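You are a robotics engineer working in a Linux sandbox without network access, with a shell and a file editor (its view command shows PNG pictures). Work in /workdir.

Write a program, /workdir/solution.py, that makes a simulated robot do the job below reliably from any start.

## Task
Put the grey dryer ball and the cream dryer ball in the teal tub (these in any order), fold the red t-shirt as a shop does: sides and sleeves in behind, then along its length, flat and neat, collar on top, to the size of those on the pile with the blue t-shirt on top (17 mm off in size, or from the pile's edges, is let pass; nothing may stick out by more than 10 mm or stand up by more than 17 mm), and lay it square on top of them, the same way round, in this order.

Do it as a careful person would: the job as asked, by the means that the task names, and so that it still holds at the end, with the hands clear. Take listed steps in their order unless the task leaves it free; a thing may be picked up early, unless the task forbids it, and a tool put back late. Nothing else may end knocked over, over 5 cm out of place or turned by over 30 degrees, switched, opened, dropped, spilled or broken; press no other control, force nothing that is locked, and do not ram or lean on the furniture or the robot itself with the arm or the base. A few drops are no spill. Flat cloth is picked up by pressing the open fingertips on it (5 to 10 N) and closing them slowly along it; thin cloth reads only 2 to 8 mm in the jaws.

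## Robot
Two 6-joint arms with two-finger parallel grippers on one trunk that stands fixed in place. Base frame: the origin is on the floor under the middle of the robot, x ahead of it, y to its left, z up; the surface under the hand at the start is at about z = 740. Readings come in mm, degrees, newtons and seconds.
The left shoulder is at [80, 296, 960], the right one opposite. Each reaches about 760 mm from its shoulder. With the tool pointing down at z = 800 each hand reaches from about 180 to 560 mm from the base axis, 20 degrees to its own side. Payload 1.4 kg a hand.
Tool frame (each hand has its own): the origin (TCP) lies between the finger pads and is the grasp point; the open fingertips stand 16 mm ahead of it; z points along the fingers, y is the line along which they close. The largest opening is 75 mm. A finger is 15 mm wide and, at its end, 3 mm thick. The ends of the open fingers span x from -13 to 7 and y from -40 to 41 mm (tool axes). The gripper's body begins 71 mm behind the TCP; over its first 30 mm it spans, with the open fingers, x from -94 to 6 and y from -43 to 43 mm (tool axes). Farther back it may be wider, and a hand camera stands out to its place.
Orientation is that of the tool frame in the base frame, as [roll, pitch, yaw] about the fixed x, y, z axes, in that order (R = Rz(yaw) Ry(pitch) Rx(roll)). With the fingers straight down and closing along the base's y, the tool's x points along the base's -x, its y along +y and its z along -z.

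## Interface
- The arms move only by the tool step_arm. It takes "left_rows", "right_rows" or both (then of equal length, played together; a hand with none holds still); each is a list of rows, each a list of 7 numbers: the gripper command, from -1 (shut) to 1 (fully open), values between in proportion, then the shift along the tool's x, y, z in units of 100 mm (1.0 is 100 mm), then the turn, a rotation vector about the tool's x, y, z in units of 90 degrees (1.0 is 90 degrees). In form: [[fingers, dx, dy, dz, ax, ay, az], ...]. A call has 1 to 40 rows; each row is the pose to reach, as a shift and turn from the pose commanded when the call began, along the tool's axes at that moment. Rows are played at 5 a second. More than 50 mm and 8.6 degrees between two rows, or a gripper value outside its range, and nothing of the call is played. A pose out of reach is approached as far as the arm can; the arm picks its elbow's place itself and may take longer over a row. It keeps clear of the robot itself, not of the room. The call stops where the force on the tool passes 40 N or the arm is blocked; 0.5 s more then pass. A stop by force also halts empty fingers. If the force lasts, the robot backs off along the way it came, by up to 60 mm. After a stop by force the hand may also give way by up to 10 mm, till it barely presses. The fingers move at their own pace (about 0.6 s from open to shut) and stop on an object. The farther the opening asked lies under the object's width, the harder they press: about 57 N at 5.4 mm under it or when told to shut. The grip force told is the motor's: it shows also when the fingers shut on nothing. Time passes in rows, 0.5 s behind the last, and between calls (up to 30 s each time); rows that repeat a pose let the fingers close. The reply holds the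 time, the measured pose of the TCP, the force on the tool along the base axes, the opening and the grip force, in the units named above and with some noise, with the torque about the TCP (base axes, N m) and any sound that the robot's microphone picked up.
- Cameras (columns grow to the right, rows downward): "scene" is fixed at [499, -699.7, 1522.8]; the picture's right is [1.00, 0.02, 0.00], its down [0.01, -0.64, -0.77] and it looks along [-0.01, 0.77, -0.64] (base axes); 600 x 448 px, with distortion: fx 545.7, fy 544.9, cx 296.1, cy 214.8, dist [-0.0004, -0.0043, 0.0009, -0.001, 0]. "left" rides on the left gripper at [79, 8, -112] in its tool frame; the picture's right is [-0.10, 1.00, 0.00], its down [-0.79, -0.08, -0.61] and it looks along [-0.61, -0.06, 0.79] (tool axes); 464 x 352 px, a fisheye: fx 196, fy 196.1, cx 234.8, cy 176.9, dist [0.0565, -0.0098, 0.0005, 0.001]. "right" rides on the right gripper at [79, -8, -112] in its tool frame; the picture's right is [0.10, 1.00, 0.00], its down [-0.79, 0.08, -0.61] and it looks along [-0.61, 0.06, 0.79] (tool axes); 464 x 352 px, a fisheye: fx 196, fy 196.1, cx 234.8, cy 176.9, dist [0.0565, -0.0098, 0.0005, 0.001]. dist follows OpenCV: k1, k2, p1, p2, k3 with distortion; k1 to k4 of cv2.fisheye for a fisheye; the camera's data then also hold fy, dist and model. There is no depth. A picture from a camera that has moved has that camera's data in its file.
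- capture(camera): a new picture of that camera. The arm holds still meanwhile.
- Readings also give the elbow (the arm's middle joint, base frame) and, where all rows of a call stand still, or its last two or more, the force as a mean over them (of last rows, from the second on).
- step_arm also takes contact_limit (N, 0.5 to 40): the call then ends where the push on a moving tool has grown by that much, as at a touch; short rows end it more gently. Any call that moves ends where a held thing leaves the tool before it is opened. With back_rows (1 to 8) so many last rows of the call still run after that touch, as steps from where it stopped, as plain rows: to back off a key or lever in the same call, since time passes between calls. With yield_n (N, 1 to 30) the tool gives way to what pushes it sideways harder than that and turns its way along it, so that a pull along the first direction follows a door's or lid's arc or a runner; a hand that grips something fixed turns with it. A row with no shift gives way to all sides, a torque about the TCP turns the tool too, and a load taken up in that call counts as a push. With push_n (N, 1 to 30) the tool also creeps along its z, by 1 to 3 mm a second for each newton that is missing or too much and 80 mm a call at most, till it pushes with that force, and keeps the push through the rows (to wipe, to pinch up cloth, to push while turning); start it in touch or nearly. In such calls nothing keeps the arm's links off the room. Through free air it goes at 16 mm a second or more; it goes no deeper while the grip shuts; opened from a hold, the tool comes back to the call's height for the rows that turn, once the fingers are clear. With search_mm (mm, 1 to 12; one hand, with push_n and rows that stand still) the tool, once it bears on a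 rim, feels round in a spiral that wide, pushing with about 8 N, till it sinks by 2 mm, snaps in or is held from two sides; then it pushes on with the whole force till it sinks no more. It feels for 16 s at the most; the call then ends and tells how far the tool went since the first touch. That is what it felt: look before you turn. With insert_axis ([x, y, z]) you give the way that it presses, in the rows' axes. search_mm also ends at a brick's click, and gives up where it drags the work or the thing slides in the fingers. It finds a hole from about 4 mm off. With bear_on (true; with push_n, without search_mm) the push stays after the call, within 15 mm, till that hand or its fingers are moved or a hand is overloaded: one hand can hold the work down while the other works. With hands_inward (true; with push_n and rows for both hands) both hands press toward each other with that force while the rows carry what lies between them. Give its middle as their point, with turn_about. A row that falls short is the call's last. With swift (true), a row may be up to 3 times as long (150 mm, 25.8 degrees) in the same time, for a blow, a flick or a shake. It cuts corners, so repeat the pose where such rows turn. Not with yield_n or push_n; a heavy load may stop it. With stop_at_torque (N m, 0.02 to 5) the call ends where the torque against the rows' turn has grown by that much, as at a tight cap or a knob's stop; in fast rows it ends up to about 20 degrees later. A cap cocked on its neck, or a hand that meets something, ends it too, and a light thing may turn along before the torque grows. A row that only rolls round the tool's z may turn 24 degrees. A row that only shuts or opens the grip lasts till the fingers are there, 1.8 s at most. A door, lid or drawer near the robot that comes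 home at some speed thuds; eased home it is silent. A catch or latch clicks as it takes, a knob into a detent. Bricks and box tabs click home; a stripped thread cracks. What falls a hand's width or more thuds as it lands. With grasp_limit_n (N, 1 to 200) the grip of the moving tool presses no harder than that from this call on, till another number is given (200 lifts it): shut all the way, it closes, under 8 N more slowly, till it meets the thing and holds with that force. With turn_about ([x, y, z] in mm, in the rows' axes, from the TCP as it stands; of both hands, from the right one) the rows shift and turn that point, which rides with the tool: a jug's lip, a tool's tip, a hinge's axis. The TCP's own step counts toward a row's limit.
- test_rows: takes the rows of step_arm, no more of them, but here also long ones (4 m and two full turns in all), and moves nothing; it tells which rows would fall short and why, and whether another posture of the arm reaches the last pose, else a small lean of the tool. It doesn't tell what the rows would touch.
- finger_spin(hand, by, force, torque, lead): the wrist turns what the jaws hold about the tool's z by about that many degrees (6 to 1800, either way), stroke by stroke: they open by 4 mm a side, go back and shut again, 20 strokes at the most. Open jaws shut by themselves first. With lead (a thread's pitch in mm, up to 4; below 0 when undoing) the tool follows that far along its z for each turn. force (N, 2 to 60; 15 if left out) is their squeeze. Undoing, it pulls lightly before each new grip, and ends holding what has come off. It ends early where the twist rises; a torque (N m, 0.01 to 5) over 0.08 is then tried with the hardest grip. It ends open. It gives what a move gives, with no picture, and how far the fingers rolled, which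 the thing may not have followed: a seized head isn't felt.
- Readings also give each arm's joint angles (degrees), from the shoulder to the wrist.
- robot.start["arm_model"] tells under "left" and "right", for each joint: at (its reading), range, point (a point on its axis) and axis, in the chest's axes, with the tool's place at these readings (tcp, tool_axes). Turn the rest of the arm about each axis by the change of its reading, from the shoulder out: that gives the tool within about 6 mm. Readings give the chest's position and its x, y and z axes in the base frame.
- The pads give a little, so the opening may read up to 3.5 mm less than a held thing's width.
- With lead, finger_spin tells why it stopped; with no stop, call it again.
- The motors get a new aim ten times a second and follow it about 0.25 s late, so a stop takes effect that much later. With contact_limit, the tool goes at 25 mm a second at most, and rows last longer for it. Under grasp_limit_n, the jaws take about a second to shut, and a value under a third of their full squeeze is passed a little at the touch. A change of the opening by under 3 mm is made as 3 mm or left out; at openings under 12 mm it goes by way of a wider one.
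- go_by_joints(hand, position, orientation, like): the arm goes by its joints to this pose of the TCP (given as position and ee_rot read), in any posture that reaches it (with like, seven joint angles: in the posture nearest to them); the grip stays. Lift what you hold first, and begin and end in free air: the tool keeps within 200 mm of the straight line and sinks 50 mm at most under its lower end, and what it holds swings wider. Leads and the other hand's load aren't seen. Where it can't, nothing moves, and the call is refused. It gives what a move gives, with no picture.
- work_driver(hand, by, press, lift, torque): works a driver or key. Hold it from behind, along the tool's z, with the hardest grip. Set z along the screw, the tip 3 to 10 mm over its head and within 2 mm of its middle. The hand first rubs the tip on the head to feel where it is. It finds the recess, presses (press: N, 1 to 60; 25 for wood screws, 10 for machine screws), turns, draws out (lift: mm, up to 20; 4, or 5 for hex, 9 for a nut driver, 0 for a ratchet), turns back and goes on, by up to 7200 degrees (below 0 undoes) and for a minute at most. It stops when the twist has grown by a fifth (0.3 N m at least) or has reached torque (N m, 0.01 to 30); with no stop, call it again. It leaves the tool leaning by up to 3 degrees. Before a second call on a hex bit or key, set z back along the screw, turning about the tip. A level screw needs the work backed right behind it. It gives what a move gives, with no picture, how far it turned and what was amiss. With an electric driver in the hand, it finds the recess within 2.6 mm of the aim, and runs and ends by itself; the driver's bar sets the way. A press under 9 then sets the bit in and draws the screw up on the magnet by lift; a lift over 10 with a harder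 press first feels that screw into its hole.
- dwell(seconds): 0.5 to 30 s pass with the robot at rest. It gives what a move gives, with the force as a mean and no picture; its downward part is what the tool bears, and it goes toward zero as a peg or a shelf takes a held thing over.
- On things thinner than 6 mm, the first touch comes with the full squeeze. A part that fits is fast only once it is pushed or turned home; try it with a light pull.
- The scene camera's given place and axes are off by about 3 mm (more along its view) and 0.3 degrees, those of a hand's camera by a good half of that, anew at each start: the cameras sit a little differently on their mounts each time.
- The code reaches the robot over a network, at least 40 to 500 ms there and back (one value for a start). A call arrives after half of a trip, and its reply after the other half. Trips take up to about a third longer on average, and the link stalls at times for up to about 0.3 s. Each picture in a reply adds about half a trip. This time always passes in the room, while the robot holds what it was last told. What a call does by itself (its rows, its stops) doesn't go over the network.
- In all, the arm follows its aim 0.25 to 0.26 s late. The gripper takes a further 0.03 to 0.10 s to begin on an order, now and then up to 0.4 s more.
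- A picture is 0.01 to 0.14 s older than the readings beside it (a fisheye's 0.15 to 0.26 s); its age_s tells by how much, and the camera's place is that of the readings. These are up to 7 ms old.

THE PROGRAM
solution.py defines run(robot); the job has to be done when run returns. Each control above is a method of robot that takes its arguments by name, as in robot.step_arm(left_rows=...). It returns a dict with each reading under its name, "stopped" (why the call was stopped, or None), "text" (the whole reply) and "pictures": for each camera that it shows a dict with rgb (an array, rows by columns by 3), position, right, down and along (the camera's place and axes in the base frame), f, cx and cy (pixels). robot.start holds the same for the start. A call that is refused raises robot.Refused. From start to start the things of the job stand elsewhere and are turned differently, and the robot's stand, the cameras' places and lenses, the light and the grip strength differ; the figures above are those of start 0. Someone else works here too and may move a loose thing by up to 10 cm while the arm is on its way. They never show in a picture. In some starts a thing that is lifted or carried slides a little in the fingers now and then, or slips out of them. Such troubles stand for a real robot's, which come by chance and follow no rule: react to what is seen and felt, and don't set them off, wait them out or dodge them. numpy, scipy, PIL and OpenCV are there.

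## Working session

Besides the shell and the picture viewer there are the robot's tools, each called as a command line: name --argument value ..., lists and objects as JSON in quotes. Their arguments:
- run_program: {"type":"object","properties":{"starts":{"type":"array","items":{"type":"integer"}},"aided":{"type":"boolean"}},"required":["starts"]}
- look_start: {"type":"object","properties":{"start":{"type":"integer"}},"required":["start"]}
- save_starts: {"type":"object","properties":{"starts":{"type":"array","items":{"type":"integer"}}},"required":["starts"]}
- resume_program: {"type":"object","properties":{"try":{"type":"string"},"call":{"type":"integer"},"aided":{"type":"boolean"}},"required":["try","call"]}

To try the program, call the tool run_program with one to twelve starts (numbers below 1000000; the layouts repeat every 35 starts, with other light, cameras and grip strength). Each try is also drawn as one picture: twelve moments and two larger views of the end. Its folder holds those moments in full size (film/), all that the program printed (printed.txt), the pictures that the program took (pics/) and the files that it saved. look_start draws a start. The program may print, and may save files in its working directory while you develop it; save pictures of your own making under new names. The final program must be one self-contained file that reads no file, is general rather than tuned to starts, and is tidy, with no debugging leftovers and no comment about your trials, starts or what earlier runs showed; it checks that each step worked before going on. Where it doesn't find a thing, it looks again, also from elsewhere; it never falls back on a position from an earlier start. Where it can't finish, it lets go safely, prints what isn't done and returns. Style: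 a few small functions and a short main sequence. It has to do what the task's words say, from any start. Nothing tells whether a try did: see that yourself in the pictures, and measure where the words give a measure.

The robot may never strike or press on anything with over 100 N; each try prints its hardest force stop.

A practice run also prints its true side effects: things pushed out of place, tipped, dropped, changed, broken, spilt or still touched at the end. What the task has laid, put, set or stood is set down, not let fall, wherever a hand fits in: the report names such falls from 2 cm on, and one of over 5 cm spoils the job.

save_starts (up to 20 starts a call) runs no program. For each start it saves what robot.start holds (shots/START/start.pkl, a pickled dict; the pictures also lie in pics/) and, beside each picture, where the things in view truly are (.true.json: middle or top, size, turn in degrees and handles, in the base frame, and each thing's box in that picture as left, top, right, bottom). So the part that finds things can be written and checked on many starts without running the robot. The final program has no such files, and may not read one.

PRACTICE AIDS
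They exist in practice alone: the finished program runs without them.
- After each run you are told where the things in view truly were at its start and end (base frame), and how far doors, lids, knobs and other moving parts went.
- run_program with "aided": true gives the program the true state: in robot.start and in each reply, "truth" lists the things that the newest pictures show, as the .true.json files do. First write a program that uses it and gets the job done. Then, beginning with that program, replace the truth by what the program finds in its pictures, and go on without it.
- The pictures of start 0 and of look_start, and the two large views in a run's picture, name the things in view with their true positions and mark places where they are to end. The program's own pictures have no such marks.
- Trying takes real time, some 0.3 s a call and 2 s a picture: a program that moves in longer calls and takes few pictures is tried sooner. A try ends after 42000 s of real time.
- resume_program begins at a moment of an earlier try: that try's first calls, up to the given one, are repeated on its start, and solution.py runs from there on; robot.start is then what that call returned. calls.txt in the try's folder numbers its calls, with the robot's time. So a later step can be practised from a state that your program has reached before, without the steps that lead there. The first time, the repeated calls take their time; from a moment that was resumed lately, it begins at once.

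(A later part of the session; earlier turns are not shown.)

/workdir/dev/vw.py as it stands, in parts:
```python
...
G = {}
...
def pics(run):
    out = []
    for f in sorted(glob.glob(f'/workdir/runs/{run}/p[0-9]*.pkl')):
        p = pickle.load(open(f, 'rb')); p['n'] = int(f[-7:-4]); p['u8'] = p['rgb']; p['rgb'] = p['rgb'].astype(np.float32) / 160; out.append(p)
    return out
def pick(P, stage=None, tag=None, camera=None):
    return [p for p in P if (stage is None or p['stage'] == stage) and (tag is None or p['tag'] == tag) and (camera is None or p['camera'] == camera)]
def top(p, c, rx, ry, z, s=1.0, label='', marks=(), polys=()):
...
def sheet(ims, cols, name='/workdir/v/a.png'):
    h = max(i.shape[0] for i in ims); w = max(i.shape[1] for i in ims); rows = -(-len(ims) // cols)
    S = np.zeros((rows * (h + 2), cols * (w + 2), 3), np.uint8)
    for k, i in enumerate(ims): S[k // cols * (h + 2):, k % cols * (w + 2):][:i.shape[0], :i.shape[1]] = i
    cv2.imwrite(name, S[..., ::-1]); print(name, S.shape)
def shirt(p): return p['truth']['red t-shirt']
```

run_program --starts '[42,57,41,62,69,52,35,36,64,49,55,68]' --aided true

```text
start 42: the program ran to its end; ended at 360 s after 162 calls; force stops 0; side effects: none; picture: runs/011_start42/film.png
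truly, at the start (base frame, mm): grey dryer ball middle [384.0, 302.0, 764.0], turned -61.0 degrees; teal tub top [470.0, 430.0, 744.0], turned -90.0 degrees; cream dryer ball middle [579.0, -287.0, 764.0], turned 124.0 degrees; red t-shirt middle [456.0, 80.0, 742.0], its own corners (two of the hem, then the upper outer ends) [[225.0, -87.0, 742.0], [225.0, 246.0, 742.0], [571.0, 332.0, 743.0], [571.0, -172.0, 743.0]], the middle of its top edge [659.0, 80.0, 742.0], 100% lying open; folded blue t-shirt middle [334.0, -280.0, 771.0], turned -91.0 degrees; folded yellow t-shirt middle [333.0, -278.0, 750.0], turned -93.0 degrees; teal tub middle [470.0, 430.0, 762.0], turned -90.0 degrees
truly, at the end (base frame, mm): grey dryer ball middle [520.0, 430.0, 770.0], turned -63.0 degrees; cream dryer ball middle [423.0, 430.0, 768.0], turned -159.0 degrees; red t-shirt middle [320.0, -276.0, 796.0], its own corners (two of the hem, then the upper outer ends) [[411.0, -238.0, 791.0], [412.0, -304.0, 791.0], [321.0, -302.0, 792.0], [320.0, -235.0, 790.0]], the middle of its top edge [428.0, -299.0, 788.0], 27% lying open; folded blue t-shirt middle [334.0, -280.0, 771.0], turned -91.0 degrees; folded yellow t-shirt middle [333.0, -278.0, 750.0], turned -93.0 degrees; teal tub middle [470.0, 430.0, 762.0], turned -90.0 degrees

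start 57: the program ran to its end; ended at 361 s after 151 calls; force stops 0; side effects: none; picture: runs/011_start57/film.png
truly, at the start (base frame, mm): grey dryer ball middle [432.0, 159.0, 764.0], turned -87.0 degrees; teal tub top [470.0, 280.0, 744.0], turned -90.0 degrees; cream dryer ball middle [599.0, -388.0, 764.0], turned -55.0 degrees; red t-shirt middle [456.0, -70.0, 742.0], its own corners (two of the hem, then the upper outer ends) [[224.0, -237.0, 742.0], [225.0, 96.0, 742.0], [571.0, 182.0, 743.0], [571.0, -323.0, 743.0]], the middle of its top edge [659.0, -70.0, 742.0], 100% lying open; folded blue t-shirt middle [328.0, -426.0, 771.0], turned -89.0 degrees; folded yellow t-shirt middle [327.0, -423.0, 750.0], turned -92.0 degrees; teal tub middle [470.0, 280.0, 762.0], turned -90.0 degrees
truly, at the end (base frame, mm): grey dryer ball middle [517.0, 282.0, 768.0], turned -66.0 degrees; teal tub top [470.0, 280.0, 744.0], turned -90.0 degrees; cream dryer ball middle [419.0, 279.0, 769.0], turned 34.0 degrees; red t-shirt middle [314.0, -424.0, 794.0], its own corners (two of the hem, then the upper outer ends) [[397.0, -406.0, 791.0], [405.0, -449.0, 790.0], [318.0, -473.0, 791.0], [264.0, -337.0, 762.0]], the middle of its top edge [426.0, -409.0, 785.0], 28% lying open; folded blue t-shirt middle [328.0, -426.0, 771.0], turned -89.0 degrees; folded yellow t-shirt middle [327.0, -423.0, 750.0], turned -92.0 degrees; teal tub middle [470.0, 280.0, 762.0], turned -90.0 degrees

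start 41: the program ran to its end; ended at 397 s after 162 calls; force stops 0; side effects: none; picture: runs/011_start41/film.png
truly, at the start (base frame, mm): grey dryer ball middle [321.0, 271.0, 764.0], turned -123.0 degrees; teal tub top [470.0, 380.0, 744.0], turned -90.0 degrees; cream dryer ball middle [573.0, -299.0, 764.0], turned 51.0 degrees; red t-shirt middle [456.0, 30.0, 742.0], its own corners (two of the hem, then the upper outer ends) [[224.0, -137.0, 742.0], [225.0, 196.0, 742.0], [571.0, 282.0, 743.0], [571.0, -223.0, 743.0]], the middle of its top edge [659.0, 30.0, 742.0], 100% lying open; folded blue t-shirt middle [336.0, -343.0, 771.0], turned -86.0 degrees; folded yellow t-shirt middle [337.0, -338.0, 750.0], turned -89.0 degrees; teal tub middle [470.0, 380.0, 762.0], turned -90.0 degrees
truly, at the end (base frame, mm): grey dryer ball middle [520.0, 382.0, 769.0], turned -115.0 degrees; teal tub top [470.0, 380.0, 744.0], turned -90.0 degrees; cream dryer ball middle [426.0, 379.0, 768.0], turned 130.0 degrees; red t-shirt middle [320.0, -338.0, 795.0], its own corners (two of the hem, then the upper outer ends) [[412.0, -324.0, 800.0], [419.0, -364.0, 792.0], [311.0, -361.0, 787.0], [274.0, -298.0, 793.0]], the middle of its top edge [434.0, -332.0, 789.0], 29% lying open; folded blue t-shirt middle [336.0, -343.0, 771.0], turned -86.0 degrees; folded yellow t-shirt middle [337.0, -338.0, 750.0], turned -89.0 degrees; teal tub middle [470.0, 380.0, 762.0], turned -90.0 degrees

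start 62: the program ran to its end; ended at 272 s after 131 calls; force stops 0; side effects: wr tee is still touched; picture: runs/011_start62/film.png
truly, at the start (base frame, mm): grey dryer ball middle [372.0, 171.0, 764.0], turned -69.0 degrees; teal tub top [470.0, 280.0, 744.0], turned -90.0 degrees; cream dryer ball middle [623.0, -522.0, 764.0], turned 90.0 degrees; red t-shirt middle [456.0, -70.0, 742.0], its own corners (two of the hem, then the upper outer ends) [[224.0, -237.0, 742.0], [225.0, 96.0, 742.0], [571.0, 182.0, 743.0], [571.0, -323.0, 743.0]], the middle of its top edge [659.0, -70.0, 742.0], 100% lying open; folded blue t-shirt middle [333.0, -407.0, 771.0], turned -90.0 degrees; folded yellow t-shirt middle [331.0, -404.0, 750.0], turned -92.0 degrees; teal tub middle [470.0, 280.0, 762.0], turned -90.0 degrees
truly, at the end (base frame, mm): grey dryer ball middle [516.0, 281.0, 768.0], turned -20.0 degrees; teal tub top [470.0, 280.0, 744.0], turned -90.0 degrees; cream dryer ball middle [423.0, 279.0, 769.0], turned -172.0 degrees; red t-shirt middle [490.0, -4.0, 747.0], its own corners (two of the hem, then the upper outer ends) [[265.0, -55.0, 748.0], [268.0, 13.0, 757.0], [592.0, -33.0, 758.0], [596.0, 54.0, 759.0]], the middle of its top edge [686.0, -3.0, 742.0], 51% lying open; teal tub middle [470.0, 280.0, 762.0], turned -90.0 degrees
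TROUBLE the cloth could not be pinched length

start 69: the program ran to its end; ended at 377 s after 156 calls; force stops 0; side effects: none; picture: runs/011_start69/film.png
truly, at the start (base frame, mm): grey dryer ball middle [381.0, 307.0, 764.0], turned -101.0 degrees; teal tub top [470.0, 430.0, 744.0], turned -90.0 degrees; cream dryer ball middle [596.0, -221.0, 764.0], turned -157.0 degrees; red t-shirt middle [456.0, 80.0, 742.0], its own corners (two of the hem, then the upper outer ends) [[224.0, -87.0, 742.0], [225.0, 246.0, 742.0], [571.0, 332.0, 743.0], [571.0, -173.0, 743.0]], the middle of its top edge [659.0, 80.0, 742.0], 100% lying open; folded blue t-shirt middle [340.0, -261.0, 771.0], turned -90.0 degrees; folded yellow t-shirt middle [338.0, -259.0, 750.0], turned -92.0 degrees; teal tub middle [470.0, 430.0, 762.0], turned -90.0 degrees
truly, at the end (base frame, mm): grey dryer ball middle [512.0, 433.0, 768.0], turned -100.0 degrees; teal tub top [470.0, 430.0, 744.0], turned -90.0 degrees; cream dryer ball middle [426.0, 430.0, 768.0], turned -86.0 degrees; red t-shirt middle [326.0, -269.0, 793.0], its own corners (two of the hem, then the upper outer ends) [[431.0, -255.0, 792.0], [425.0, -316.0, 792.0], [335.0, -280.0, 789.0], [340.0, -320.0, 796.0]], the middle of its top edge [433.0, -259.0, 796.0], 27% lying open; folded blue t-shirt middle [340.0, -261.0, 771.0], turned -90.0 degrees; teal tub middle [470.0, 430.0, 762.0], turned -90.0 degrees; folded yellow t-shirt middle [338.0, -259.0, 750.0], turned -92.0 degrees

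start 52: the program ran to its end; ended at 364 s after 155 calls; force stops 0; side effects: none; picture: runs/011_start52/film.png
truly, at the start (base frame, mm): grey dryer ball middle [296.0, 147.0, 764.0], turned -125.0 degrees; teal tub top [470.0, 280.0, 744.0], turned -90.0 degrees; cream dryer ball middle [619.0, -357.0, 764.0], turned -89.0 degrees; red t-shirt middle [456.0, -70.0, 742.0], its own corners (two of the hem, then the upper outer ends) [[224.0, -237.0, 742.0], [225.0, 96.0, 742.0], [571.0, 182.0, 743.0], [571.0, -323.0, 743.0]], the middle of its top edge [659.0, -70.0, 742.0], 100% lying open; folded blue t-shirt middle [336.0, -433.0, 771.0], turned -87.0 degrees; folded yellow t-shirt middle [335.0, -429.0, 750.0], turned -90.0 degrees; teal tub middle [470.0, 280.0, 762.0], turned -90.0 degrees
truly, at the end (base frame, mm): grey dryer ball middle [503.0, 281.0, 768.0], turned -92.0 degrees; teal tub top [470.0, 280.0, 744.0], turned -90.0 degrees; cream dryer ball middle [419.0, 284.0, 769.0], turned -18.0 degrees; red t-shirt middle [319.0, -417.0, 794.0], its own corners (two of the hem, then the upper outer ends) [[397.0, -351.0, 791.0], [409.0, -394.0, 791.0], [308.0, -444.0, 793.0], [305.0, -338.0, 789.0]], the middle of its top edge [433.0, -406.0, 788.0], 29% lying open; folded blue t-shirt middle [336.0, -433.0, 771.0], turned -87.0 degrees; folded yellow t-shirt middle [335.0, -429.0, 750.0], turned -90.0 degrees; teal tub middle [470.0, 280.0, 762.0], turned -90.0 degrees

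start 35: the program ran to its end; ended at 328 s after 151 calls; force stops 0; side effects: none; picture: runs/011_start35/film.png
truly, at the start (base frame, mm): grey dryer ball middle [389.0, 312.0, 764.0], turned -107.0 degrees; teal tub top [520.0, 430.0, 744.0], turned -90.0 degrees; cream dryer ball middle [704.0, -203.0, 764.0], turned -145.0 degrees; red t-shirt middle [506.0, 80.0, 742.0], its own corners (two of the hem, then the upper outer ends) [[274.0, -87.0, 742.0], [275.0, 246.0, 742.0], [621.0, 332.0, 743.0], [621.0, -173.0, 743.0]], the middle of its top edge [709.0, 80.0, 742.0], 100% lying open; folded blue t-shirt middle [383.0, -317.0, 771.0], turned -87.0 degrees; folded yellow t-shirt middle [383.0, -313.0, 750.0], turned -89.0 degrees; teal tub middle [520.0, 430.0, 762.0], turned -90.0 degrees
truly, at the end (base frame, mm): grey dryer ball middle [562.0, 433.0, 768.0], turned -109.0 degrees; teal tub top [520.0, 430.0, 744.0], turned -90.0 degrees; cream dryer ball middle [477.0, 432.0, 769.0], turned -54.0 degrees; red t-shirt middle [363.0, -314.0, 794.0], its own corners (two of the hem, then the upper outer ends) [[453.0, -308.0, 797.0], [450.0, -332.0, 796.0], [365.0, -313.0, 786.0], [343.0, -256.0, 790.0]], the middle of its top edge [473.0, -313.0, 783.0], 28% lying open; folded blue t-shirt middle [382.0, -317.0, 771.0], turned -86.0 degrees; folded yellow t-shirt middle [383.0, -313.0, 750.0], turned -89.0 degrees; teal tub middle [520.0, 430.0, 762.0], turned -90.0 degrees

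start 36: the program ran to its end; ended at 322 s after 156 calls; force stops 0; side effects: none; picture: runs/011_start36/film.png
truly, at the start (base frame, mm): grey dryer ball middle [312.0, 242.0, 764.0], turned -113.0 degrees; teal tub top [420.0, 380.0, 744.0], turned -90.0 degrees; cream dryer ball middle [564.0, -354.0, 764.0], turned 56.0 degrees; red t-shirt middle [406.0, 30.0, 742.0], its own corners (two of the hem, then the upper outer ends) [[174.0, -137.0, 742.0], [175.0, 196.0, 742.0], [521.0, 282.0, 743.0], [521.0, -223.0, 743.0]], the middle of its top edge [609.0, 30.0, 742.0], 100% lying open; folded blue t-shirt middle [288.0, -333.0, 771.0], turned -89.0 degrees; folded yellow t-shirt middle [286.0, -330.0, 750.0], turned -91.0 degrees; teal tub middle [420.0, 380.0, 762.0], turned -90.0 degrees
truly, at the end (base frame, mm): grey dryer ball middle [466.0, 380.0, 768.0], turned -102.0 degrees; teal tub top [420.0, 380.0, 744.0], turned -90.0 degrees; cream dryer ball middle [372.0, 379.0, 768.0], turned 141.0 degrees; red t-shirt middle [268.0, -334.0, 795.0], its own corners (two of the hem, then the upper outer ends) [[365.0, -320.0, 792.0], [364.0, -359.0, 795.0], [305.0, -334.0, 787.0], [240.0, -324.0, 798.0]], the middle of its top edge [379.0, -332.0, 790.0], 27% lying open; folded blue t-shirt middle [288.0, -333.0, 771.0], turned -89.0 degrees; folded yellow t-shirt middle [286.0, -330.0, 750.0], turned -91.0 degrees; teal tub middle [420.0, 380.0, 762.0], turned -90.0 degrees

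start 64: the program crashed; ended at 50 s after 36 calls; force stops 0; side effects: none; picture: runs/011_start64/film.png
truly, at the start (base frame, mm): grey dryer ball middle [380.0, 117.0, 764.0], turned -74.0 degrees; teal tub top [420.0, 230.0, 744.0], turned -90.0 degrees; cream dryer ball middle [545.0, -423.0, 764.0], turned -102.0 degrees; red t-shirt middle [406.0, -120.0, 742.0], its own corners (two of the hem, then the upper outer ends) [[174.0, -287.0, 742.0], [175.0, 46.0, 742.0], [521.0, 132.0, 743.0], [521.0, -373.0, 743.0]], the middle of its top edge [609.0, -120.0, 742.0], 100% lying open; teal tub middle [420.0, 230.0, 762.0], turned -90.0 degrees; folded blue t-shirt middle [287.0, -531.0, 771.0], turned -90.0 degrees; folded yellow t-shirt middle [285.0, -529.0, 750.0], turned -93.0 degrees
truly, at the end (base frame, mm): grey dryer ball middle [380.0, 117.0, 764.0], turned -74.0 degrees; teal tub top [420.0, 230.0, 744.0], turned -90.0 degrees; cream dryer ball middle [545.0, -423.0, 764.0], turned -102.0 degrees; red t-shirt middle [406.0, -120.0, 742.0], its own corners (two of the hem, then the upper outer ends) [[174.0, -287.0, 742.0], [175.0, 46.0, 742.0], [521.0, 132.0, 743.0], [521.0, -373.0, 743.0]], the middle of its top edge [609.0, -120.0, 742.0], 100% lying open; folded blue t-shirt middle [287.0, -531.0, 771.0], turned -90.0 degrees; folded yellow t-shirt middle [285.0, -529.0, 750.0], turned -93.0 degrees; teal tub middle [420.0, 230.0, 762.0], turned -90.0 degrees
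Traceback (most recent call last):
  File "solution.py", line 998, in run
    frame = calibrate(rig, find_flat_shirt(rig.look("scene")))
  File "solution.py", line 613, in calibrate
    return adjust(rig, shots, frame)
  File "solution.py", line 635, in adjust
    matches = [(arm, picture, match_rim(arm.camera(picture, fix(v, arm)), seen + v[30:])) for arm, picture in shots]
                                                                          ~~~~~^~~~~~~~
TypeError: unsupported operand type(s) for +: 'NoneType' and 'float'

start 49: the program ran to its end; ended at 533 s after 300 calls; force stops 0; side effects: none; picture: runs/011_start49/film.png
truly, at the start (base frame, mm): grey dryer ball middle [385.0, 136.0, 764.0], turned -58.0 degrees; teal tub top [520.0, 230.0, 744.0], turned -90.0 degrees; cream dryer ball middle [658.0, -459.0, 764.0], turned -160.0 degrees; red t-shirt middle [506.0, -120.0, 742.0], its own corners (two of the hem, then the upper outer ends) [[274.0, -287.0, 742.0], [275.0, 46.0, 742.0], [621.0, 132.0, 743.0], [621.0, -373.0, 743.0]], the middle of its top edge [709.0, -120.0, 742.0], 100% lying open; folded blue t-shirt middle [391.0, -489.0, 771.0], turned -83.0 degrees; folded yellow t-shirt middle [391.0, -482.0, 750.0], turned -85.0 degrees; teal tub middle [520.0, 230.0, 762.0], turned -90.0 degrees
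truly, at the end (base frame, mm): grey dryer ball middle [474.0, 235.0, 768.0], turned -31.0 degrees; teal tub top [520.0, 230.0, 744.0], turned -90.0 degrees; cream dryer ball middle [558.0, 239.0, 769.0], turned -43.0 degrees; red t-shirt middle [506.0, -120.0, 742.0], its own corners (two of the hem, then the upper outer ends) [[274.0, -287.0, 742.0], [275.0, 46.0, 742.0], [621.0, 132.0, 743.0], [621.0, -373.0, 743.0]], the middle of its top edge [709.0, -120.0, 742.0], 100% lying open; teal tub middle [520.0, 230.0, 762.0], turned -90.0 degrees; folded blue t-shirt middle [391.0, -489.0, 771.0], turned -83.0 degrees; folded yellow t-shirt middle [391.0, -482.0, 750.0], turned -85.0 degrees
TROUBLE the two balls are not both in the tub balls

start 55: the program ran to its end; ended at 348 s after 161 calls; force stops 0; side effects: none; picture: runs/011_start55/film.png
truly, at the start (base frame, mm): grey dryer ball middle [279.0, 193.0, 764.0], turned -88.0 degrees; teal tub top [420.0, 330.0, 744.0], turned -90.0 degrees; cream dryer ball middle [476.0, -408.0, 764.0], turned -123.0 degrees; red t-shirt middle [406.0, -20.0, 742.0], its own corners (two of the hem, then the upper outer ends) [[174.0, -187.0, 742.0], [175.0, 146.0, 742.0], [521.0, 232.0, 743.0], [521.0, -273.0, 743.0]], the middle of its top edge [609.0, -20.0, 742.0], 100% lying open; folded blue t-shirt middle [284.0, -393.0, 771.0], turned -90.0 degrees; folded yellow t-shirt middle [282.0, -390.0, 750.0], turned -92.0 degrees; teal tub middle [420.0, 330.0, 762.0], turned -90.0 degrees
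truly, at the end (base frame, mm): grey dryer ball middle [467.0, 329.0, 768.0], turned -58.0 degrees; teal tub top [420.0, 330.0, 744.0], turned -90.0 degrees; cream dryer ball middle [371.0, 331.0, 768.0], turned -31.0 degrees; red t-shirt middle [278.0, -388.0, 795.0], its own corners (two of the hem, then the upper outer ends) [[366.0, -350.0, 791.0], [374.0, -404.0, 795.0], [248.0, -393.0, 787.0], [291.0, -332.0, 790.0]], the middle of its top edge [391.0, -395.0, 784.0], 26% lying open; folded blue t-shirt middle [277.0, -393.0, 771.0], turned -88.0 degrees; folded yellow t-shirt middle [282.0, -390.0, 750.0], turned -92.0 degrees; teal tub middle [420.0, 330.0, 762.0], turned -90.0 degrees

start 68: the program ran to its end; ended at 366 s after 157 calls; force stops 0; side effects: none; picture: runs/011_start68/film.png
truly, at the start (base frame, mm): grey dryer ball middle [452.0, 217.0, 764.0], turned -110.0 degrees; teal tub top [520.0, 330.0, 744.0], turned -90.0 degrees; cream dryer ball middle [576.0, -381.0, 764.0], turned -170.0 degrees; red t-shirt middle [506.0, -20.0, 742.0], its own corners (two of the hem, then the upper outer ends) [[274.0, -187.0, 742.0], [275.0, 146.0, 742.0], [621.0, 232.0, 743.0], [621.0, -273.0, 743.0]], the middle of its top edge [709.0, -20.0, 742.0], 100% lying open; folded blue t-shirt middle [384.0, -412.0, 771.0], turned -92.0 degrees; folded yellow t-shirt middle [382.0, -411.0, 750.0], turned -95.0 degrees; teal tub middle [520.0, 330.0, 762.0], turned -90.0 degrees
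truly, at the end (base frame, mm): grey dryer ball middle [559.0, 332.0, 768.0], turned -74.0 degrees; teal tub top [520.0, 330.0, 744.0], turned -90.0 degrees; cream dryer ball middle [472.0, 331.0, 768.0], turned -83.0 degrees; red t-shirt middle [361.0, -415.0, 795.0], its own corners (two of the hem, then the upper outer ends) [[465.0, -404.0, 794.0], [458.0, -448.0, 793.0], [362.0, -405.0, 786.0], [369.0, -343.0, 796.0]], the middle of its top edge [470.0, -431.0, 789.0], 26% lying open; folded blue t-shirt middle [384.0, -412.0, 771.0], turned -92.0 degrees; folded yellow t-shirt middle [382.0, -411.0, 750.0], turned -95.0 degrees; teal tub middle [520.0, 330.0, 762.0], turned -90.0 degrees
```

```bash
cd /workdir; ls runs | tail -14; for s in 42 57 41 69 52 35 36 55 68 62; do echo "=== $s"; grep -E "^==|OFF|packet|cloth|held|TROUBLE|TEXT|OUT|swing" runs/011_start$s/log.txt | cut -c1-170; done | head -400
```

```text
010_start6
010_start7
011_start35
011_start36
011_start41
011_start42
011_start49
011_start52
011_start55
011_start57
011_start62
011_start64
011_start68
011_start69
=== 42
V {'swing': 55, 'line': 210, 'rise': 0.93, 'land': 24, 'end_yaw': 112, 'open': 46, 'sweep': 20, 'spread': 3, 'back': -10, 'far_line': 92, 'near_line': 86, 'side_rise': 0.
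== calibrate [0.0|2]
== pile [52.3|172]
== balls [65.9|207]
== flat [147.9|511]
  cloth [222.6  76.3  -0.4] 1024
  cloth [232.   65.3   2.2] 1188
== side 1 [167.0|585]
  held {'right': array([ 337.1, -233.3]), 'left': array([  19.7, -143. ])}
  cloth [228.4  67.1   2. ] 1100
== slide [189.4|1027]
  cloth [236.  -53.2   2. ] 1242
== side 2 [207.0|1243]
  held {'left': array([336.2, 239.2])}
  held {'left': array([336.2, 239.2]), 'right': array([ 19.5, 145.1])}
  cloth [229.3 -59.7   1.5] 1108
== centre [233.2|1874]
  cloth [235.5   8.2  -2.6] 1208
== length [247.7|2004]
  swing left 31 42.0
  swing right 43 42.0
  held {'left': array([410.2,  67.7]), 'right': array([413.8, -67.1])}
  pic 47 right measure_packet length
  packet [ 433.3   16.9 -182.6] [218.5 194. ] tips [ -3.5 230.2 -98.7  99. ]
== turn [270.3|2435]
  pic 50 right measure_packet turn
  packet [300.9 -28.4  44. ] [209.7 188.9] tips [ -4.6 223.6 -99.9 102.3]
== behind [301.3|2877]
  pic 51 right measure_packet behind
  packet [ 483.1 -293.7    4.8] [207.3 196.5] tips [  -5.3  221.7 -105.3  105.9]
  OFF [  2.3 -10.2] 4.442327555850117
  pic 52 right measure_packet behind
  packet [ 483.  -293.3    4.6] [207.3 197. ] tips [  -5.4  222.5 -104.2  106.3]
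  OFF [ 2.3 -9.8] 4.202146810502452
  pic 53 right measure_packet behind
  packet [ 482.9 -293.7    4.6] [207.2 197.3] tips [  -5.3  221.8 -104.7  106.5]
  OFF [  2.1 -10.2] 4.261036717426527
== draw [336.9|3382]
  held {'right': array([28.4, -0.6])}
  pic 57 right measure_packet draw
  packet [ 216.2 -282.8    0.4] [208.5 195.3] tips [  -4.3  221.8 -106.3  104. ]
  OFF [-3.5  2.4] 0.04822096176494001
== end [351.6|3628]
=== 57
V {'swing': 55, 'line': 210, 'rise': 0.93, 'land': 34, 'end_yaw': 112, 'open': 46, 'sweep': 20, 'spread': 3, 'back': -10, 'far_line': 92, 'near_line': 86, 'side_rise': 0.
== calibrate [0.0|2]
== pile [54.7|174]
== balls [67.5|205]
== flat [158.2|539]
  cloth [224.3 -65.5   0. ] 1096
  cloth [232.  -61.4  -1.9] 1176
== side 1 [187.1|655]
  TEXT pinch/play ["right hand out of reach, approached as far as the arm can: row 4 (row 4: the arm would meet the robot's body; short by 10.0 mm and 1.0 degrees)"]
  TEXT pinch/play ["right hand out of reach, approached as far as the arm can: row 1 (row 1: the arm would meet the robot's body; short by 35.0 mm and 6.0 degrees)"]
  held {'left': array([333.8, 235.3]), 'right': array([ 15.1, 141.4])}
  TEXT fold_side/play ["right hand out of reach, approached as far as the arm can: row 12 (row 12: the arm would meet the robot's body; short by 10.0 mm and 0.0 degrees)"
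  cloth [222.8 -45.1   0.1] 744
== slide [209.4|1196]
  cloth [240.   50.7  -1.3] 896
== side 2 [226.8|1342]
  held {'right': array([ 336.1, -235. ]), 'left': array([  20.8, -149. ])}
  cloth [235.9  30.9  -0.2] 752
== centre [248.3|1692]
  cloth [239.3 -10.5   3.3] 718
== length [263.5|1814]
  swing left 43 38.00000000000001
  swing right 55 42.0
  held {'left': array([408. ,  61.1]), 'right': array([413.6, -64.3])}
  pic 46 right measure_packet length
  packet [ 431.4    4.4 -175.7] [219.4 219.4] tips [  -1.7  229.8 -117.3  122. ]
== turn [287.8|2177]
  pic 49 right measure_packet turn
  packet [286.  -56.9  30.8] [212.3 202.4] tips [  -2.1  223.1 -111.7  116. ]
== behind [321.9|2603]
  pic 50 right measure_packet behind
  packet [ 469.  -424.5    4.5] [212.5 217.2] tips [  -2.8  222.6 -116.4  122.8]
  OFF [-11.4   2.4] 2.29917407084607
== draw [336.1|2875]
  held {'right': array([26.9, -0.7])}
  pic 54 right measure_packet draw
  packet [ 218.5 -441.1    6.8] [210.7 194.6] tips [  -4.1  221.5 -104.3  102.8]
  OFF [-1.5 -4.5] 4.631838288067831
== end [352.3|3246]
=== 41
V {'swing': 55, 'line': 210, 'rise': 0.93, 'land': 24, 'end_yaw': 112, 'open': 46, 'sweep': 20, 'spread': 3, 'back': -10, 'far_line': 92, 'near_line': 86, 'side_rise': 0.
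== calibrate [0.0|1]
== pile [62.4|181]
== balls [73.4|211]
== flat [169.8|545]
  cloth [223.3  26.5   0.1] 1048
  cloth [230.5  54.1  -2.4] 1054
== side 1 [195.1|657]
  held {'right': array([ 337.3, -234.4]), 'left': array([  18.2, -142.9])}
  cloth [227.8  68.   -3.2] 1060
== slide [218.1|1145]
  cloth [237.4 -54.8   2. ] 1208
== side 2 [234.9|1319]
  held {'left': array([336.6, 236.4])}
  held {'left': array([336.6, 236.4]), 'right': array([ 16.4, 141.7])}
  cloth [232.2 -69.5   3.5] 1118
== centre [264.3|1999]
  cloth [236.7   7.6  -2.2] 1196
== length [279.9|2135]
  swing left 34 42.0
  swing right 55 40.00000000000001
  held {'left': array([409.5,  66.9]), 'right': array([414.5, -66.1])}
  pic 49 right measure_packet length
  packet [ 429.1   16.8 -178.7] [205.2 215.3] tips [  -3.8  217.4 -110.9  116.6]
== turn [305.8|2566]
  pic 52 right measure_packet turn
  packet [283.1  11.6   7.8] [206.7 209. ] tips [  -3.8  216.7 -111.   110.5]
== behind [342.7|2964]
  pic 53 right measure_packet behind
  packet [ 481.9 -345.1    6.2] [206.7 209.1] tips [  -4.3  214.7 -110.2  113.6]
  OFF [-1.4 -8.4] 1.3545499665194791
  pic 54 right measure_packet behind
  packet [ 482.6 -344.     6.2] [205.7 208.9] tips [  -4.3  214.  -109.9  113.6]
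  OFF [-0.7 -7.4] 1.3556489892148873
== draw [370.1|3340]
  held {'right': array([29. , -0.5])}
  pic 58 right measure_packet draw
  packet [ 217.1 -352.3    4.3] [212.2 208.1] tips [  -7.7  221.4 -105.4  111.5]
  OFF [-4.9  6.5] -0.5301643980133495
== end [387.2|3622]
=== 69
V {'swing': 55, 'line': 210, 'rise': 0.93, 'land': 24, 'end_yaw': 112, 'open': 46, 'sweep': 20, 'spread': 3, 'back': -10, 'far_line': 92, 'near_line': 86, 'side_rise': 0.
== calibrate [0.0|2]
== pile [59.4|184]
== balls [71.5|216]
  OUT OF RANGE left [508.1 433.9 834.5] [16.  64.4 35.  80.2 -1.4 13.1]
== flat [163.5|563]
  cloth [223.1  75.6   0.2] 1076
  cloth [229.   65.    2.6] 1204
== side 1 [185.2|665]
  held {'right': array([ 336.5, -235.4]), 'left': array([  17. , -141.1])}
  cloth [223.6  66.2   1.9] 1032
== slide [209.2|1176]
  cloth [238.1 -50.6   1.5] 1190
== side 2 [226.9|1355]
  TEXT pinch/play ["right hand out of reach, approached as far as the arm can: row 4 (row 4: the arm would meet the robot's body; short by 13.0 mm and 1.0 degrees)"]
  TEXT pinch/play ["right hand out of reach, approached as far as the arm can: row 1 (row 1: the arm would meet the robot's body; short by 40.0 mm and 6.0 degrees)"]
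  held {'left': array([333.3, 237.6]), 'right': array([ 17.1, 143.9])}
  cloth [228.5 -61.1   2.5] 982
== centre [248.9|1776]
  cloth [241.3  22.1  -2. ] 852
== length [266.1|2231]
  swing left 43 42.0
  swing right 55 42.0
  held {'left': array([410.4,  49.4]), 'right': array([421.4, -67.4])}
  pic 47 right measure_packet length
  packet [409.3  19.3 180. ] [214.2 190.6] tips [ -3.2 217.8 -99.6  96.6]
== turn [291.5|2695]
  pic 50 right measure_packet turn
  packet [257.1  17.5   1.4] [205.5 195.7] tips [  -4.2  215.3 -101.1   99.4]
== behind [324.3|3198]
  pic 51 right measure_packet behind
  packet [ 503.4 -268.6    4.1] [202.7 187.4] tips [ -4.  212.8 -96.6  95.7]
  OFF [14.5 -6.9] 2.10967620169711
  pic 52 right measure_packet behind
  packet [ 494.8 -263.3    2. ] [201.9 188.3] tips [ -3.8 211.1 -96.7  96. ]
  OFF [ 6.1 -1.4] 0.03001215683410341
== draw [351.4|3537]
  held {'right': array([29.9, -5.2])}
  pic 56 right measure_packet draw
  packet [ 224.8 -270.4    0.1] [208.  183.9] tips [ -3.8 216.5 -93.6  94.3]
  OFF [-3.  1.] -1.8923136212634788
== end [367.7|3778]
=== 52
V {'swing': 55, 'line': 210, 'rise': 0.93, 'land': 34, 'end_yaw': 112, 'open': 46, 'sweep': 20, 'spread': 3, 'back': -10, 'far_line': 92, 'near_line': 86, 'side_rise': 0.
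== calibrate [0.0|1]
== pile [56.0|170]
== balls [67.3|198]
== flat [162.8|527]
  cloth [222.9 -68.5   0.1] 1058
  cloth [232.5 -55.4  -2.3] 1164
== side 1 [191.6|643]
  held {'left': array([335.1, 237.2]), 'right': array([ 18.7, 142.7])}
  cloth [228.2 -56.6  -1.4] 1096
== slide [214.7|1103]
  cloth [234.9  56.   -3.2] 1240
== side 2 [231.6|1254]
  held {'right': array([ 335.8, -235.7]), 'left': array([  18.1, -144.1])}
  cloth [232.8  61.5  -2.6] 1080
== centre [253.3|1647]
  cloth [236.4  -3.7   1.6] 1120
== length [269.7|1791]
  swing left 43 42.0
  swing right 37 42.0
  held {'left': array([413.1,  69.5]), 'right': array([412.1, -64.7])}
  pic 48 right measure_packet length
  packet [ 431.6   22.7 -174.2] [212.3 210.4] tips [  -1.7  226.2 -111.9  107.3]
== turn [293.7|2189]
  pic 51 right measure_packet turn
  packet [312.7 -54.4  56.1] [208.4 200.7] tips [  -4.5  221.4 -110.8  108.4]
== behind [327.4|2603]
  pic 52 right measure_packet behind
  packet [ 476.7 -427.7    4.4] [204.9 212.4] tips [  -4.9  218.4 -111.7  114.3]
  OFF [-3.3  1.4] 0.8237583210654038
== draw [340.5|2894]
  held {'right': array([26.3,  0.3])}
  pic 56 right measure_packet draw
  packet [ 219.4 -454.5   15.9] [211.3 204.5] tips [  -3.4  225.1 -109.9  110.1]
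  OFF [-0.8 -9.4] 12.332648102150985
== end [355.2|3283]
=== 35
V {'swing': 55, 'line': 210, 'rise': 0.93, 'land': 24, 'end_yaw': 112, 'open': 46, 'sweep': 10, 'spread': 3, 'back': -10, 'far_line': 92, 'near_line': 86, 'side_rise': 0.
== calibrate [0.0|1]
== pile [50.3|155]
== balls [62.1|185]
== flat [142.7|525]
  cloth [273.9  79.6  -0.3] 1052
  cloth [241.4  76.5  -1.2] 1032
== side 1 [160.7|627]
  held {'right': array([ 336.8, -236.4]), 'left': array([  17.1, -142.4])}
  cloth [236.   95.5  -1.8] 892
== slide [181.8|1081]
  cloth [241.3 -60.3   3.3] 1100
== side 2 [197.2|1280]
  held {'left': array([334.9, 236. ]), 'right': array([ 16.5, 144.6])}
  cloth [238.9 -74.5   3.5] 1070
== centre [217.8|1670]
  cloth [236.3  14.3  -3.5] 1142
== length [233.9|1804]
  swing left 40 42.0
  swing right 43 42.0
  held {'left': array([410.7,  68.3]), 'right': array([411.3, -67. ])}
  pic 46 right measure_packet length
  packet [426.9   5.1 177.1] [210.9 203. ] tips [  -2.5  222.9 -105.3  103.4]
== turn [256.4|2235]
  pic 49 right measure_packet turn
  packet [285.6  -5.7  14.4] [213.  191.8] tips [ -3.6 220.8 -99.1 101.3]
== behind [292.1|2667]
  pic 50 right measure_packet behind
  packet [ 540.2 -315.     7.7] [212.  188.4] tips [ -3.9 224.3 -98.8  99.1]
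  OFF [ 7.8 -6.4] 3.321211100497889
== draw [306.0|2934]
  held {'right': array([27.2, -1.2])}
  pic 54 right measure_packet draw
  packet [ 260.5 -325.2    3.4] [210.4 194.3] tips [  -3.4  222.6 -100.1  102.3]
  OFF [-10.8   4.6] -0.9700913495652408
== end [319.6|3343]
=== 36
V {'swing': 55, 'line': 210, 'rise': 0.93, 'land': 24, 'end_yaw': 112, 'open': 46, 'sweep': 20, 'spread': 3, 'back': -10, 'far_line': 92, 'near_line': 86, 'side_rise': 0.
== calibrate [0.0|2]
== pile [47.2|163]
== balls [59.7|194]
== flat [140.3|481]
  cloth [172.6  28.5  -0.2] 1000
  cloth [233.9  57.9  -2.8] 1052
== side 1 [158.1|567]
  held {'right': array([ 334. , -233.8])}
  held {'right': array([ 334. , -233.8]), 'left': array([  19.3, -143. ])}
  cloth [233.   63.5  -1.7] 1050
== slide [182.1|1212]
  cloth [236.3 -53.8   2.1] 1184
== side 2 [196.8|1372]
  held {'left': array([335. , 235.9]), 'right': array([ 16.3, 143.1])}
  cloth [230.6 -65.    2.7] 1076
== centre [216.5|1751]
  cloth [238.9   8.4  -2.3] 1194
== length [231.0|1891]
  swing left 37 42.0
  swing right 52 42.0
  held {'left': array([411.1,  67.1]), 'right': array([412.1, -65.4])}
  pic 48 right measure_packet length
  packet [432.5   0.1 174.9] [213.3 193.3] tips [  -3.9  218.4 -100.7  102.1]
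== turn [252.7|2299]
  pic 51 right measure_packet turn
  packet [271.2  13.1   4.1] [207.  189.2] tips [ -5.6 212.6 -99.1 100.1]
== behind [286.3|2808]
  pic 52 right measure_packet behind
  packet [ 432.9 -333.8    3.8] [203.3 186.8] tips [ -5.5 209.7 -97.1  98.7]
  OFF [-3.1 -4.8] 1.111897005749138
== draw [300.1|3067]
  held {'right': array([18.6, -1.4])}
  pic 56 right measure_packet draw
  packet [ 167.8 -342.2    1.4] [211.2 192. ] tips [  -3.4  219.5 -100.3  102.4]
  OFF [-7.3 -0.9] -1.3061930647172404
== end [314.1|3436]
=== 55
V {'swing': 55, 'line': 210, 'rise': 0.93, 'land': 34, 'end_yaw': 112, 'open': 46, 'sweep': 10, 'spread': 3, 'back': -10, 'far_line': 92, 'near_line': 86, 'side_rise': 0.
== calibrate [0.0|2]
== pile [50.0|165]
== balls [62.2|196]
== flat [149.4|533]
  cloth [171.  -15.4  -0.3] 1060
  cloth [233.  -54.2   1.8] 1046
== side 1 [175.2|653]
  held {'left': array([336.7, 236.8])}
  held {'left': array([336.7, 236.8])}
  held {'left': array([336.7, 236.8]), 'right': array([ 17. , 143.7])}
  cloth [222.1 -61.    1.9] 1060
== slide [205.0|1510]
  cloth [239.8  50.2  -2. ] 1184
== side 2 [220.3|1670]
  held {'right': array([ 335.6, -235.1]), 'left': array([  17.5, -142.5])}
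  cloth [238.9  55.8  -1.8] 1080
== centre [240.5|1985]
  cloth [234.8  -6.6   2.1] 1140
== length [256.2|2119]
  swing left 55 42.0
  swing right 40 42.0
  held {'left': array([413.1,  67.7]), 'right': array([410. , -66.7])}
  pic 49 right measure_packet length
  packet [ 435.     7.9 -177.1] [215.7 199.3] tips [  -2.3  225.2 -103.9  101.9]
== turn [278.4|2498]
  pic 52 right measure_packet turn
  packet [293.7 -25.4  28.4] [209.8 181.5] tips [ -4.8 217.2 -94.2  94.4]
== behind [311.0|2955]
  pic 53 right measure_packet behind
  packet [ 425.6 -400.2    3.3] [208.7 191.7] tips [  -4.   217.5 -101.3   98.5]
  OFF [-2.3 -5.3] 2.0803494981988715
== draw [324.6|3259]
  held {'right': array([28.4, -1.1])}
  pic 57 right measure_packet draw
  packet [ 171.8 -406.4    5.4] [209.3 191.7] tips [ -1.3 219.1 -98.   99.3]
  OFF [ 4.9 -6.2] 4.14176358896181
== end [339.1|3543]
=== 68
V {'swing': 55, 'line': 210, 'rise': 0.86, 'land': 24, 'end_yaw': 112, 'open': 46, 'sweep': 20, 'spread': 3, 'back': -10, 'far_line': 92, 'near_line': 86, 'side_rise': 0.
== calibrate [0.0|1]
== pile [55.5|168]
== balls [67.4|197]
== flat [158.7|520]
  cloth [272.6 -17.6   0.4] 1154
  cloth [238.5 -48.8   1.3] 1052
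== side 1 [185.3|636]
  held {'left': array([335.2, 236.4]), 'right': array([ 17.6, 143.7])}
  cloth [234.9 -61.8   2.2] 1054
== slide [207.4|1159]
  cloth [238.6  54.6  -2.8] 1228
== side 2 [223.6|1324]
  held {'right': array([ 334.8, -234.3])}
  held {'right': array([ 334.8, -234.3]), 'left': array([  19.5, -143.3])}
  cloth [236.7  65.4  -2.6] 1078
== centre [250.7|1949]
  cloth [235.9 -11.5   3.3] 1166
== length [266.6|2091]
  swing left 52 42.0
  swing right 40 42.0
  held {'left': array([415.5,  65.8]), 'right': array([412.7, -66.6])}
  pic 48 right measure_packet length
  packet [ 427.3    5.1 -176.8] [207.8 195.5] tips [  -1.8  217.2 -100.2  100.7]
== turn [290.6|2520]
  pic 51 right measure_packet turn
  packet [266.2   3.6   5.3] [207.7 190.4] tips [  -2.   216.2 -100.4   98.2]
== behind [325.7|2950]
  pic 52 right measure_packet behind
  packet [ 537.9 -424.6   -0.6] [205.6 187.5] tips [ -2.8 217.6 -96.3  95.6]
  OFF [ 7.1 -5.3] -0.1527612492399809
== draw [341.4|3259]
  held {'right': array([28.9, -1.7])}
  pic 56 right measure_packet draw
  packet [ 259.6 -411.9   -6.3] [209.1 186.9] tips [ -5.2 215.1 -96.3  97.2]
  OFF [-10.2   5.4] -5.838750479608933
== end [357.0|3549]
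=== 62
V {'swing': 55, 'line': 210, 'rise': 0.93, 'land': 24, 'end_yaw': 112, 'open': 46, 'sweep': 20, 'spread': 3, 'back': -10, 'far_line': 92, 'near_line': 86, 'side_rise': 0.
== calibrate [0.0|1]
== pile [48.7|152]
== balls [59.6|179]
== flat [147.2|516]
  cloth [224.1 -66.9   0.1] 1056
  cloth [229.8 -56.2  -2.4] 1160
== side 1 [175.0|616]
  TEXT travel/play ['right hand out of reach, approached as far as the arm can: row 28 (row 28: the arm would meet the other arm; short by 11.0 mm and 0.0 degrees)']
  held {'left': array([335.7, 235.7]), 'right': array([ 16.9, 143.8])}
  cloth [225.4 -59.6  -1.4] 1078
== slide [197.1|1070]
  cloth [235.3  61.4  -4.5] 1234
== side 2 [213.4|1247]
  held {'right': array([ 335.5, -234.2])}
  TEXT pinch/play ["left hand out of reach, approached as far as the arm can: row 4 (row 4: the arm would meet the robot's body; short by 6.0 mm and 1.0 degrees)"]
  TEXT pinch/play ["left hand out of reach, approached as far as the arm can: row 1 (row 1: the arm would meet the robot's body; short by 40.0 mm and 6.0 degrees)"]
  held {'right': array([ 335.5, -234.2]), 'left': array([  18.6, -147.1])}
  cloth [230.2  95.1  -8. ] 978
== centre [238.3|1825]
  cloth [246.7 -18.3   4.4] 1032
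== length [254.0|1998]
  swing left 46 40.00000000000001
  swing right 34 42.0
  held {'right': array([409. , -64.2])}
  held {'right': array([409. , -64.2])}
  held {'right': array([409. , -64.2])}
TROUBLE the cloth could not be pinched
```

View /workdir/runs/011_start42/film.png

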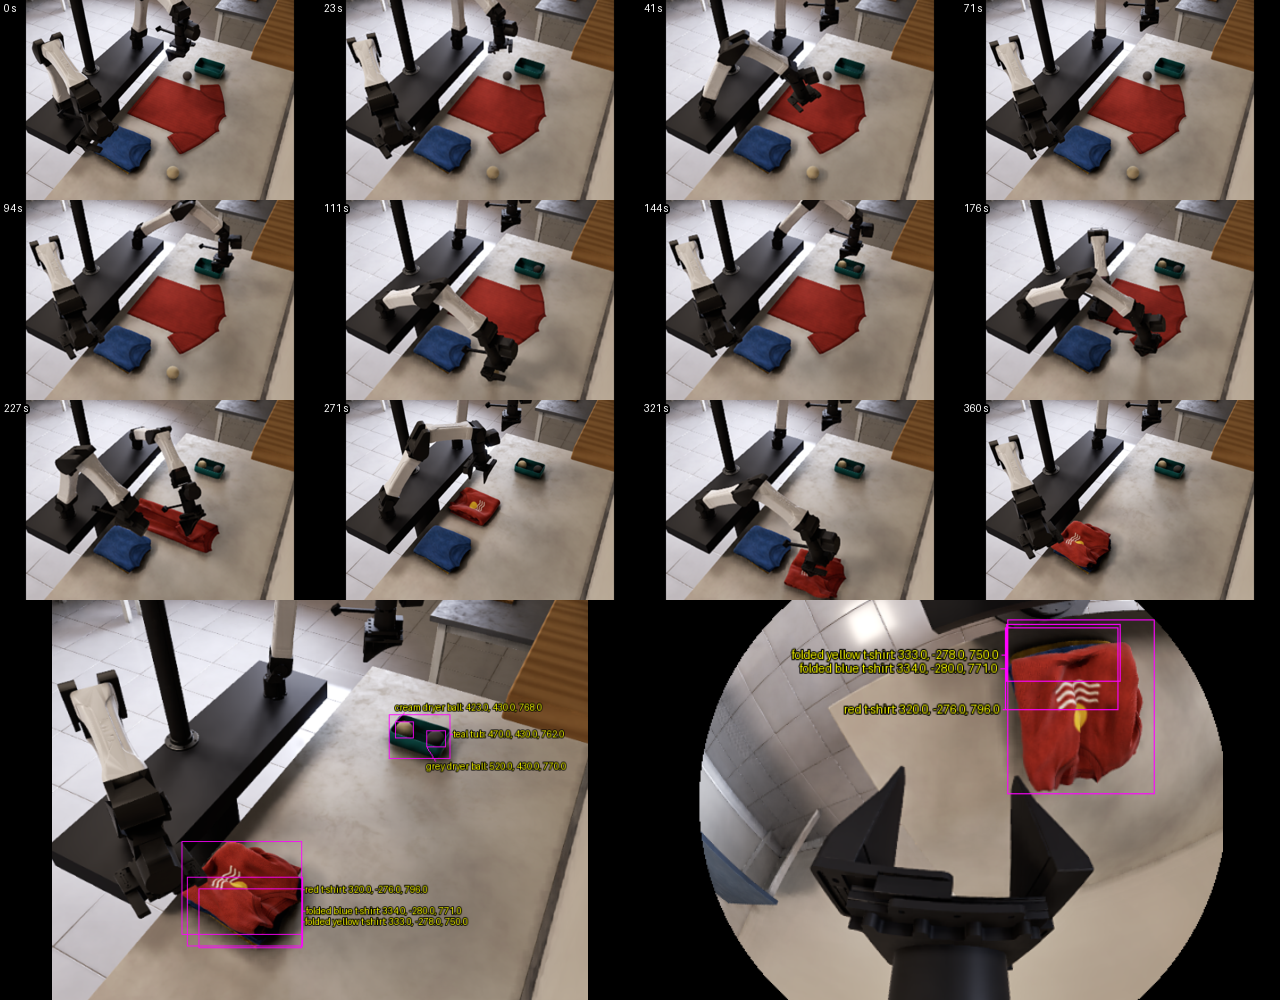

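```bash
cd /workdir; cat > tmp/s1.py <<'E'
import sys, glob, numpy as np, os
sys.path.insert(0,'/workdir/dev')
from vw import *
run = sys.argv[1]; starts = sys.argv[2].split(','); 
ims=[]
for s in starts:
    P = pics(f'{run}_start{s}')
    for st in sys.argv[3].split(','):
        c = pick(P, st, 'measure_packet')
        if not c: ims.append(np.zeros((10,10,3),np.uint8)); continue
        p = c[-1]; t = shirt(p)
        z = 800 if st in ('draw','fix') else 760
        polys=[]
        if st in ('draw','fix'):
            b = p['truth']['folded blue t-shirt']; polys=[G['place'](np.array([*b['centre'][:2], b['yaw']+90]), G['oblong'](229,189))]
        ims.append(top(p, t['centre'], 150, 140, z, 1.1, f"{s} {st} top {t.get('top_z')}", polys=polys))
sheet(ims, int(sys.argv[4]) if len(sys.argv)>4 else len(sys.argv[3].split(',')))
E
python tmp/s1.py 011 42,57,41,69,52 length,turn,behind,draw; cp v/a.png v/b.png; python tmp/s1.py 011 35,36,55,68 length,turn,behind,draw
```

```text
/workdir/v/a.png (1660, 1240, 3)
/workdir/v/a.png (1328, 1240, 3)
```

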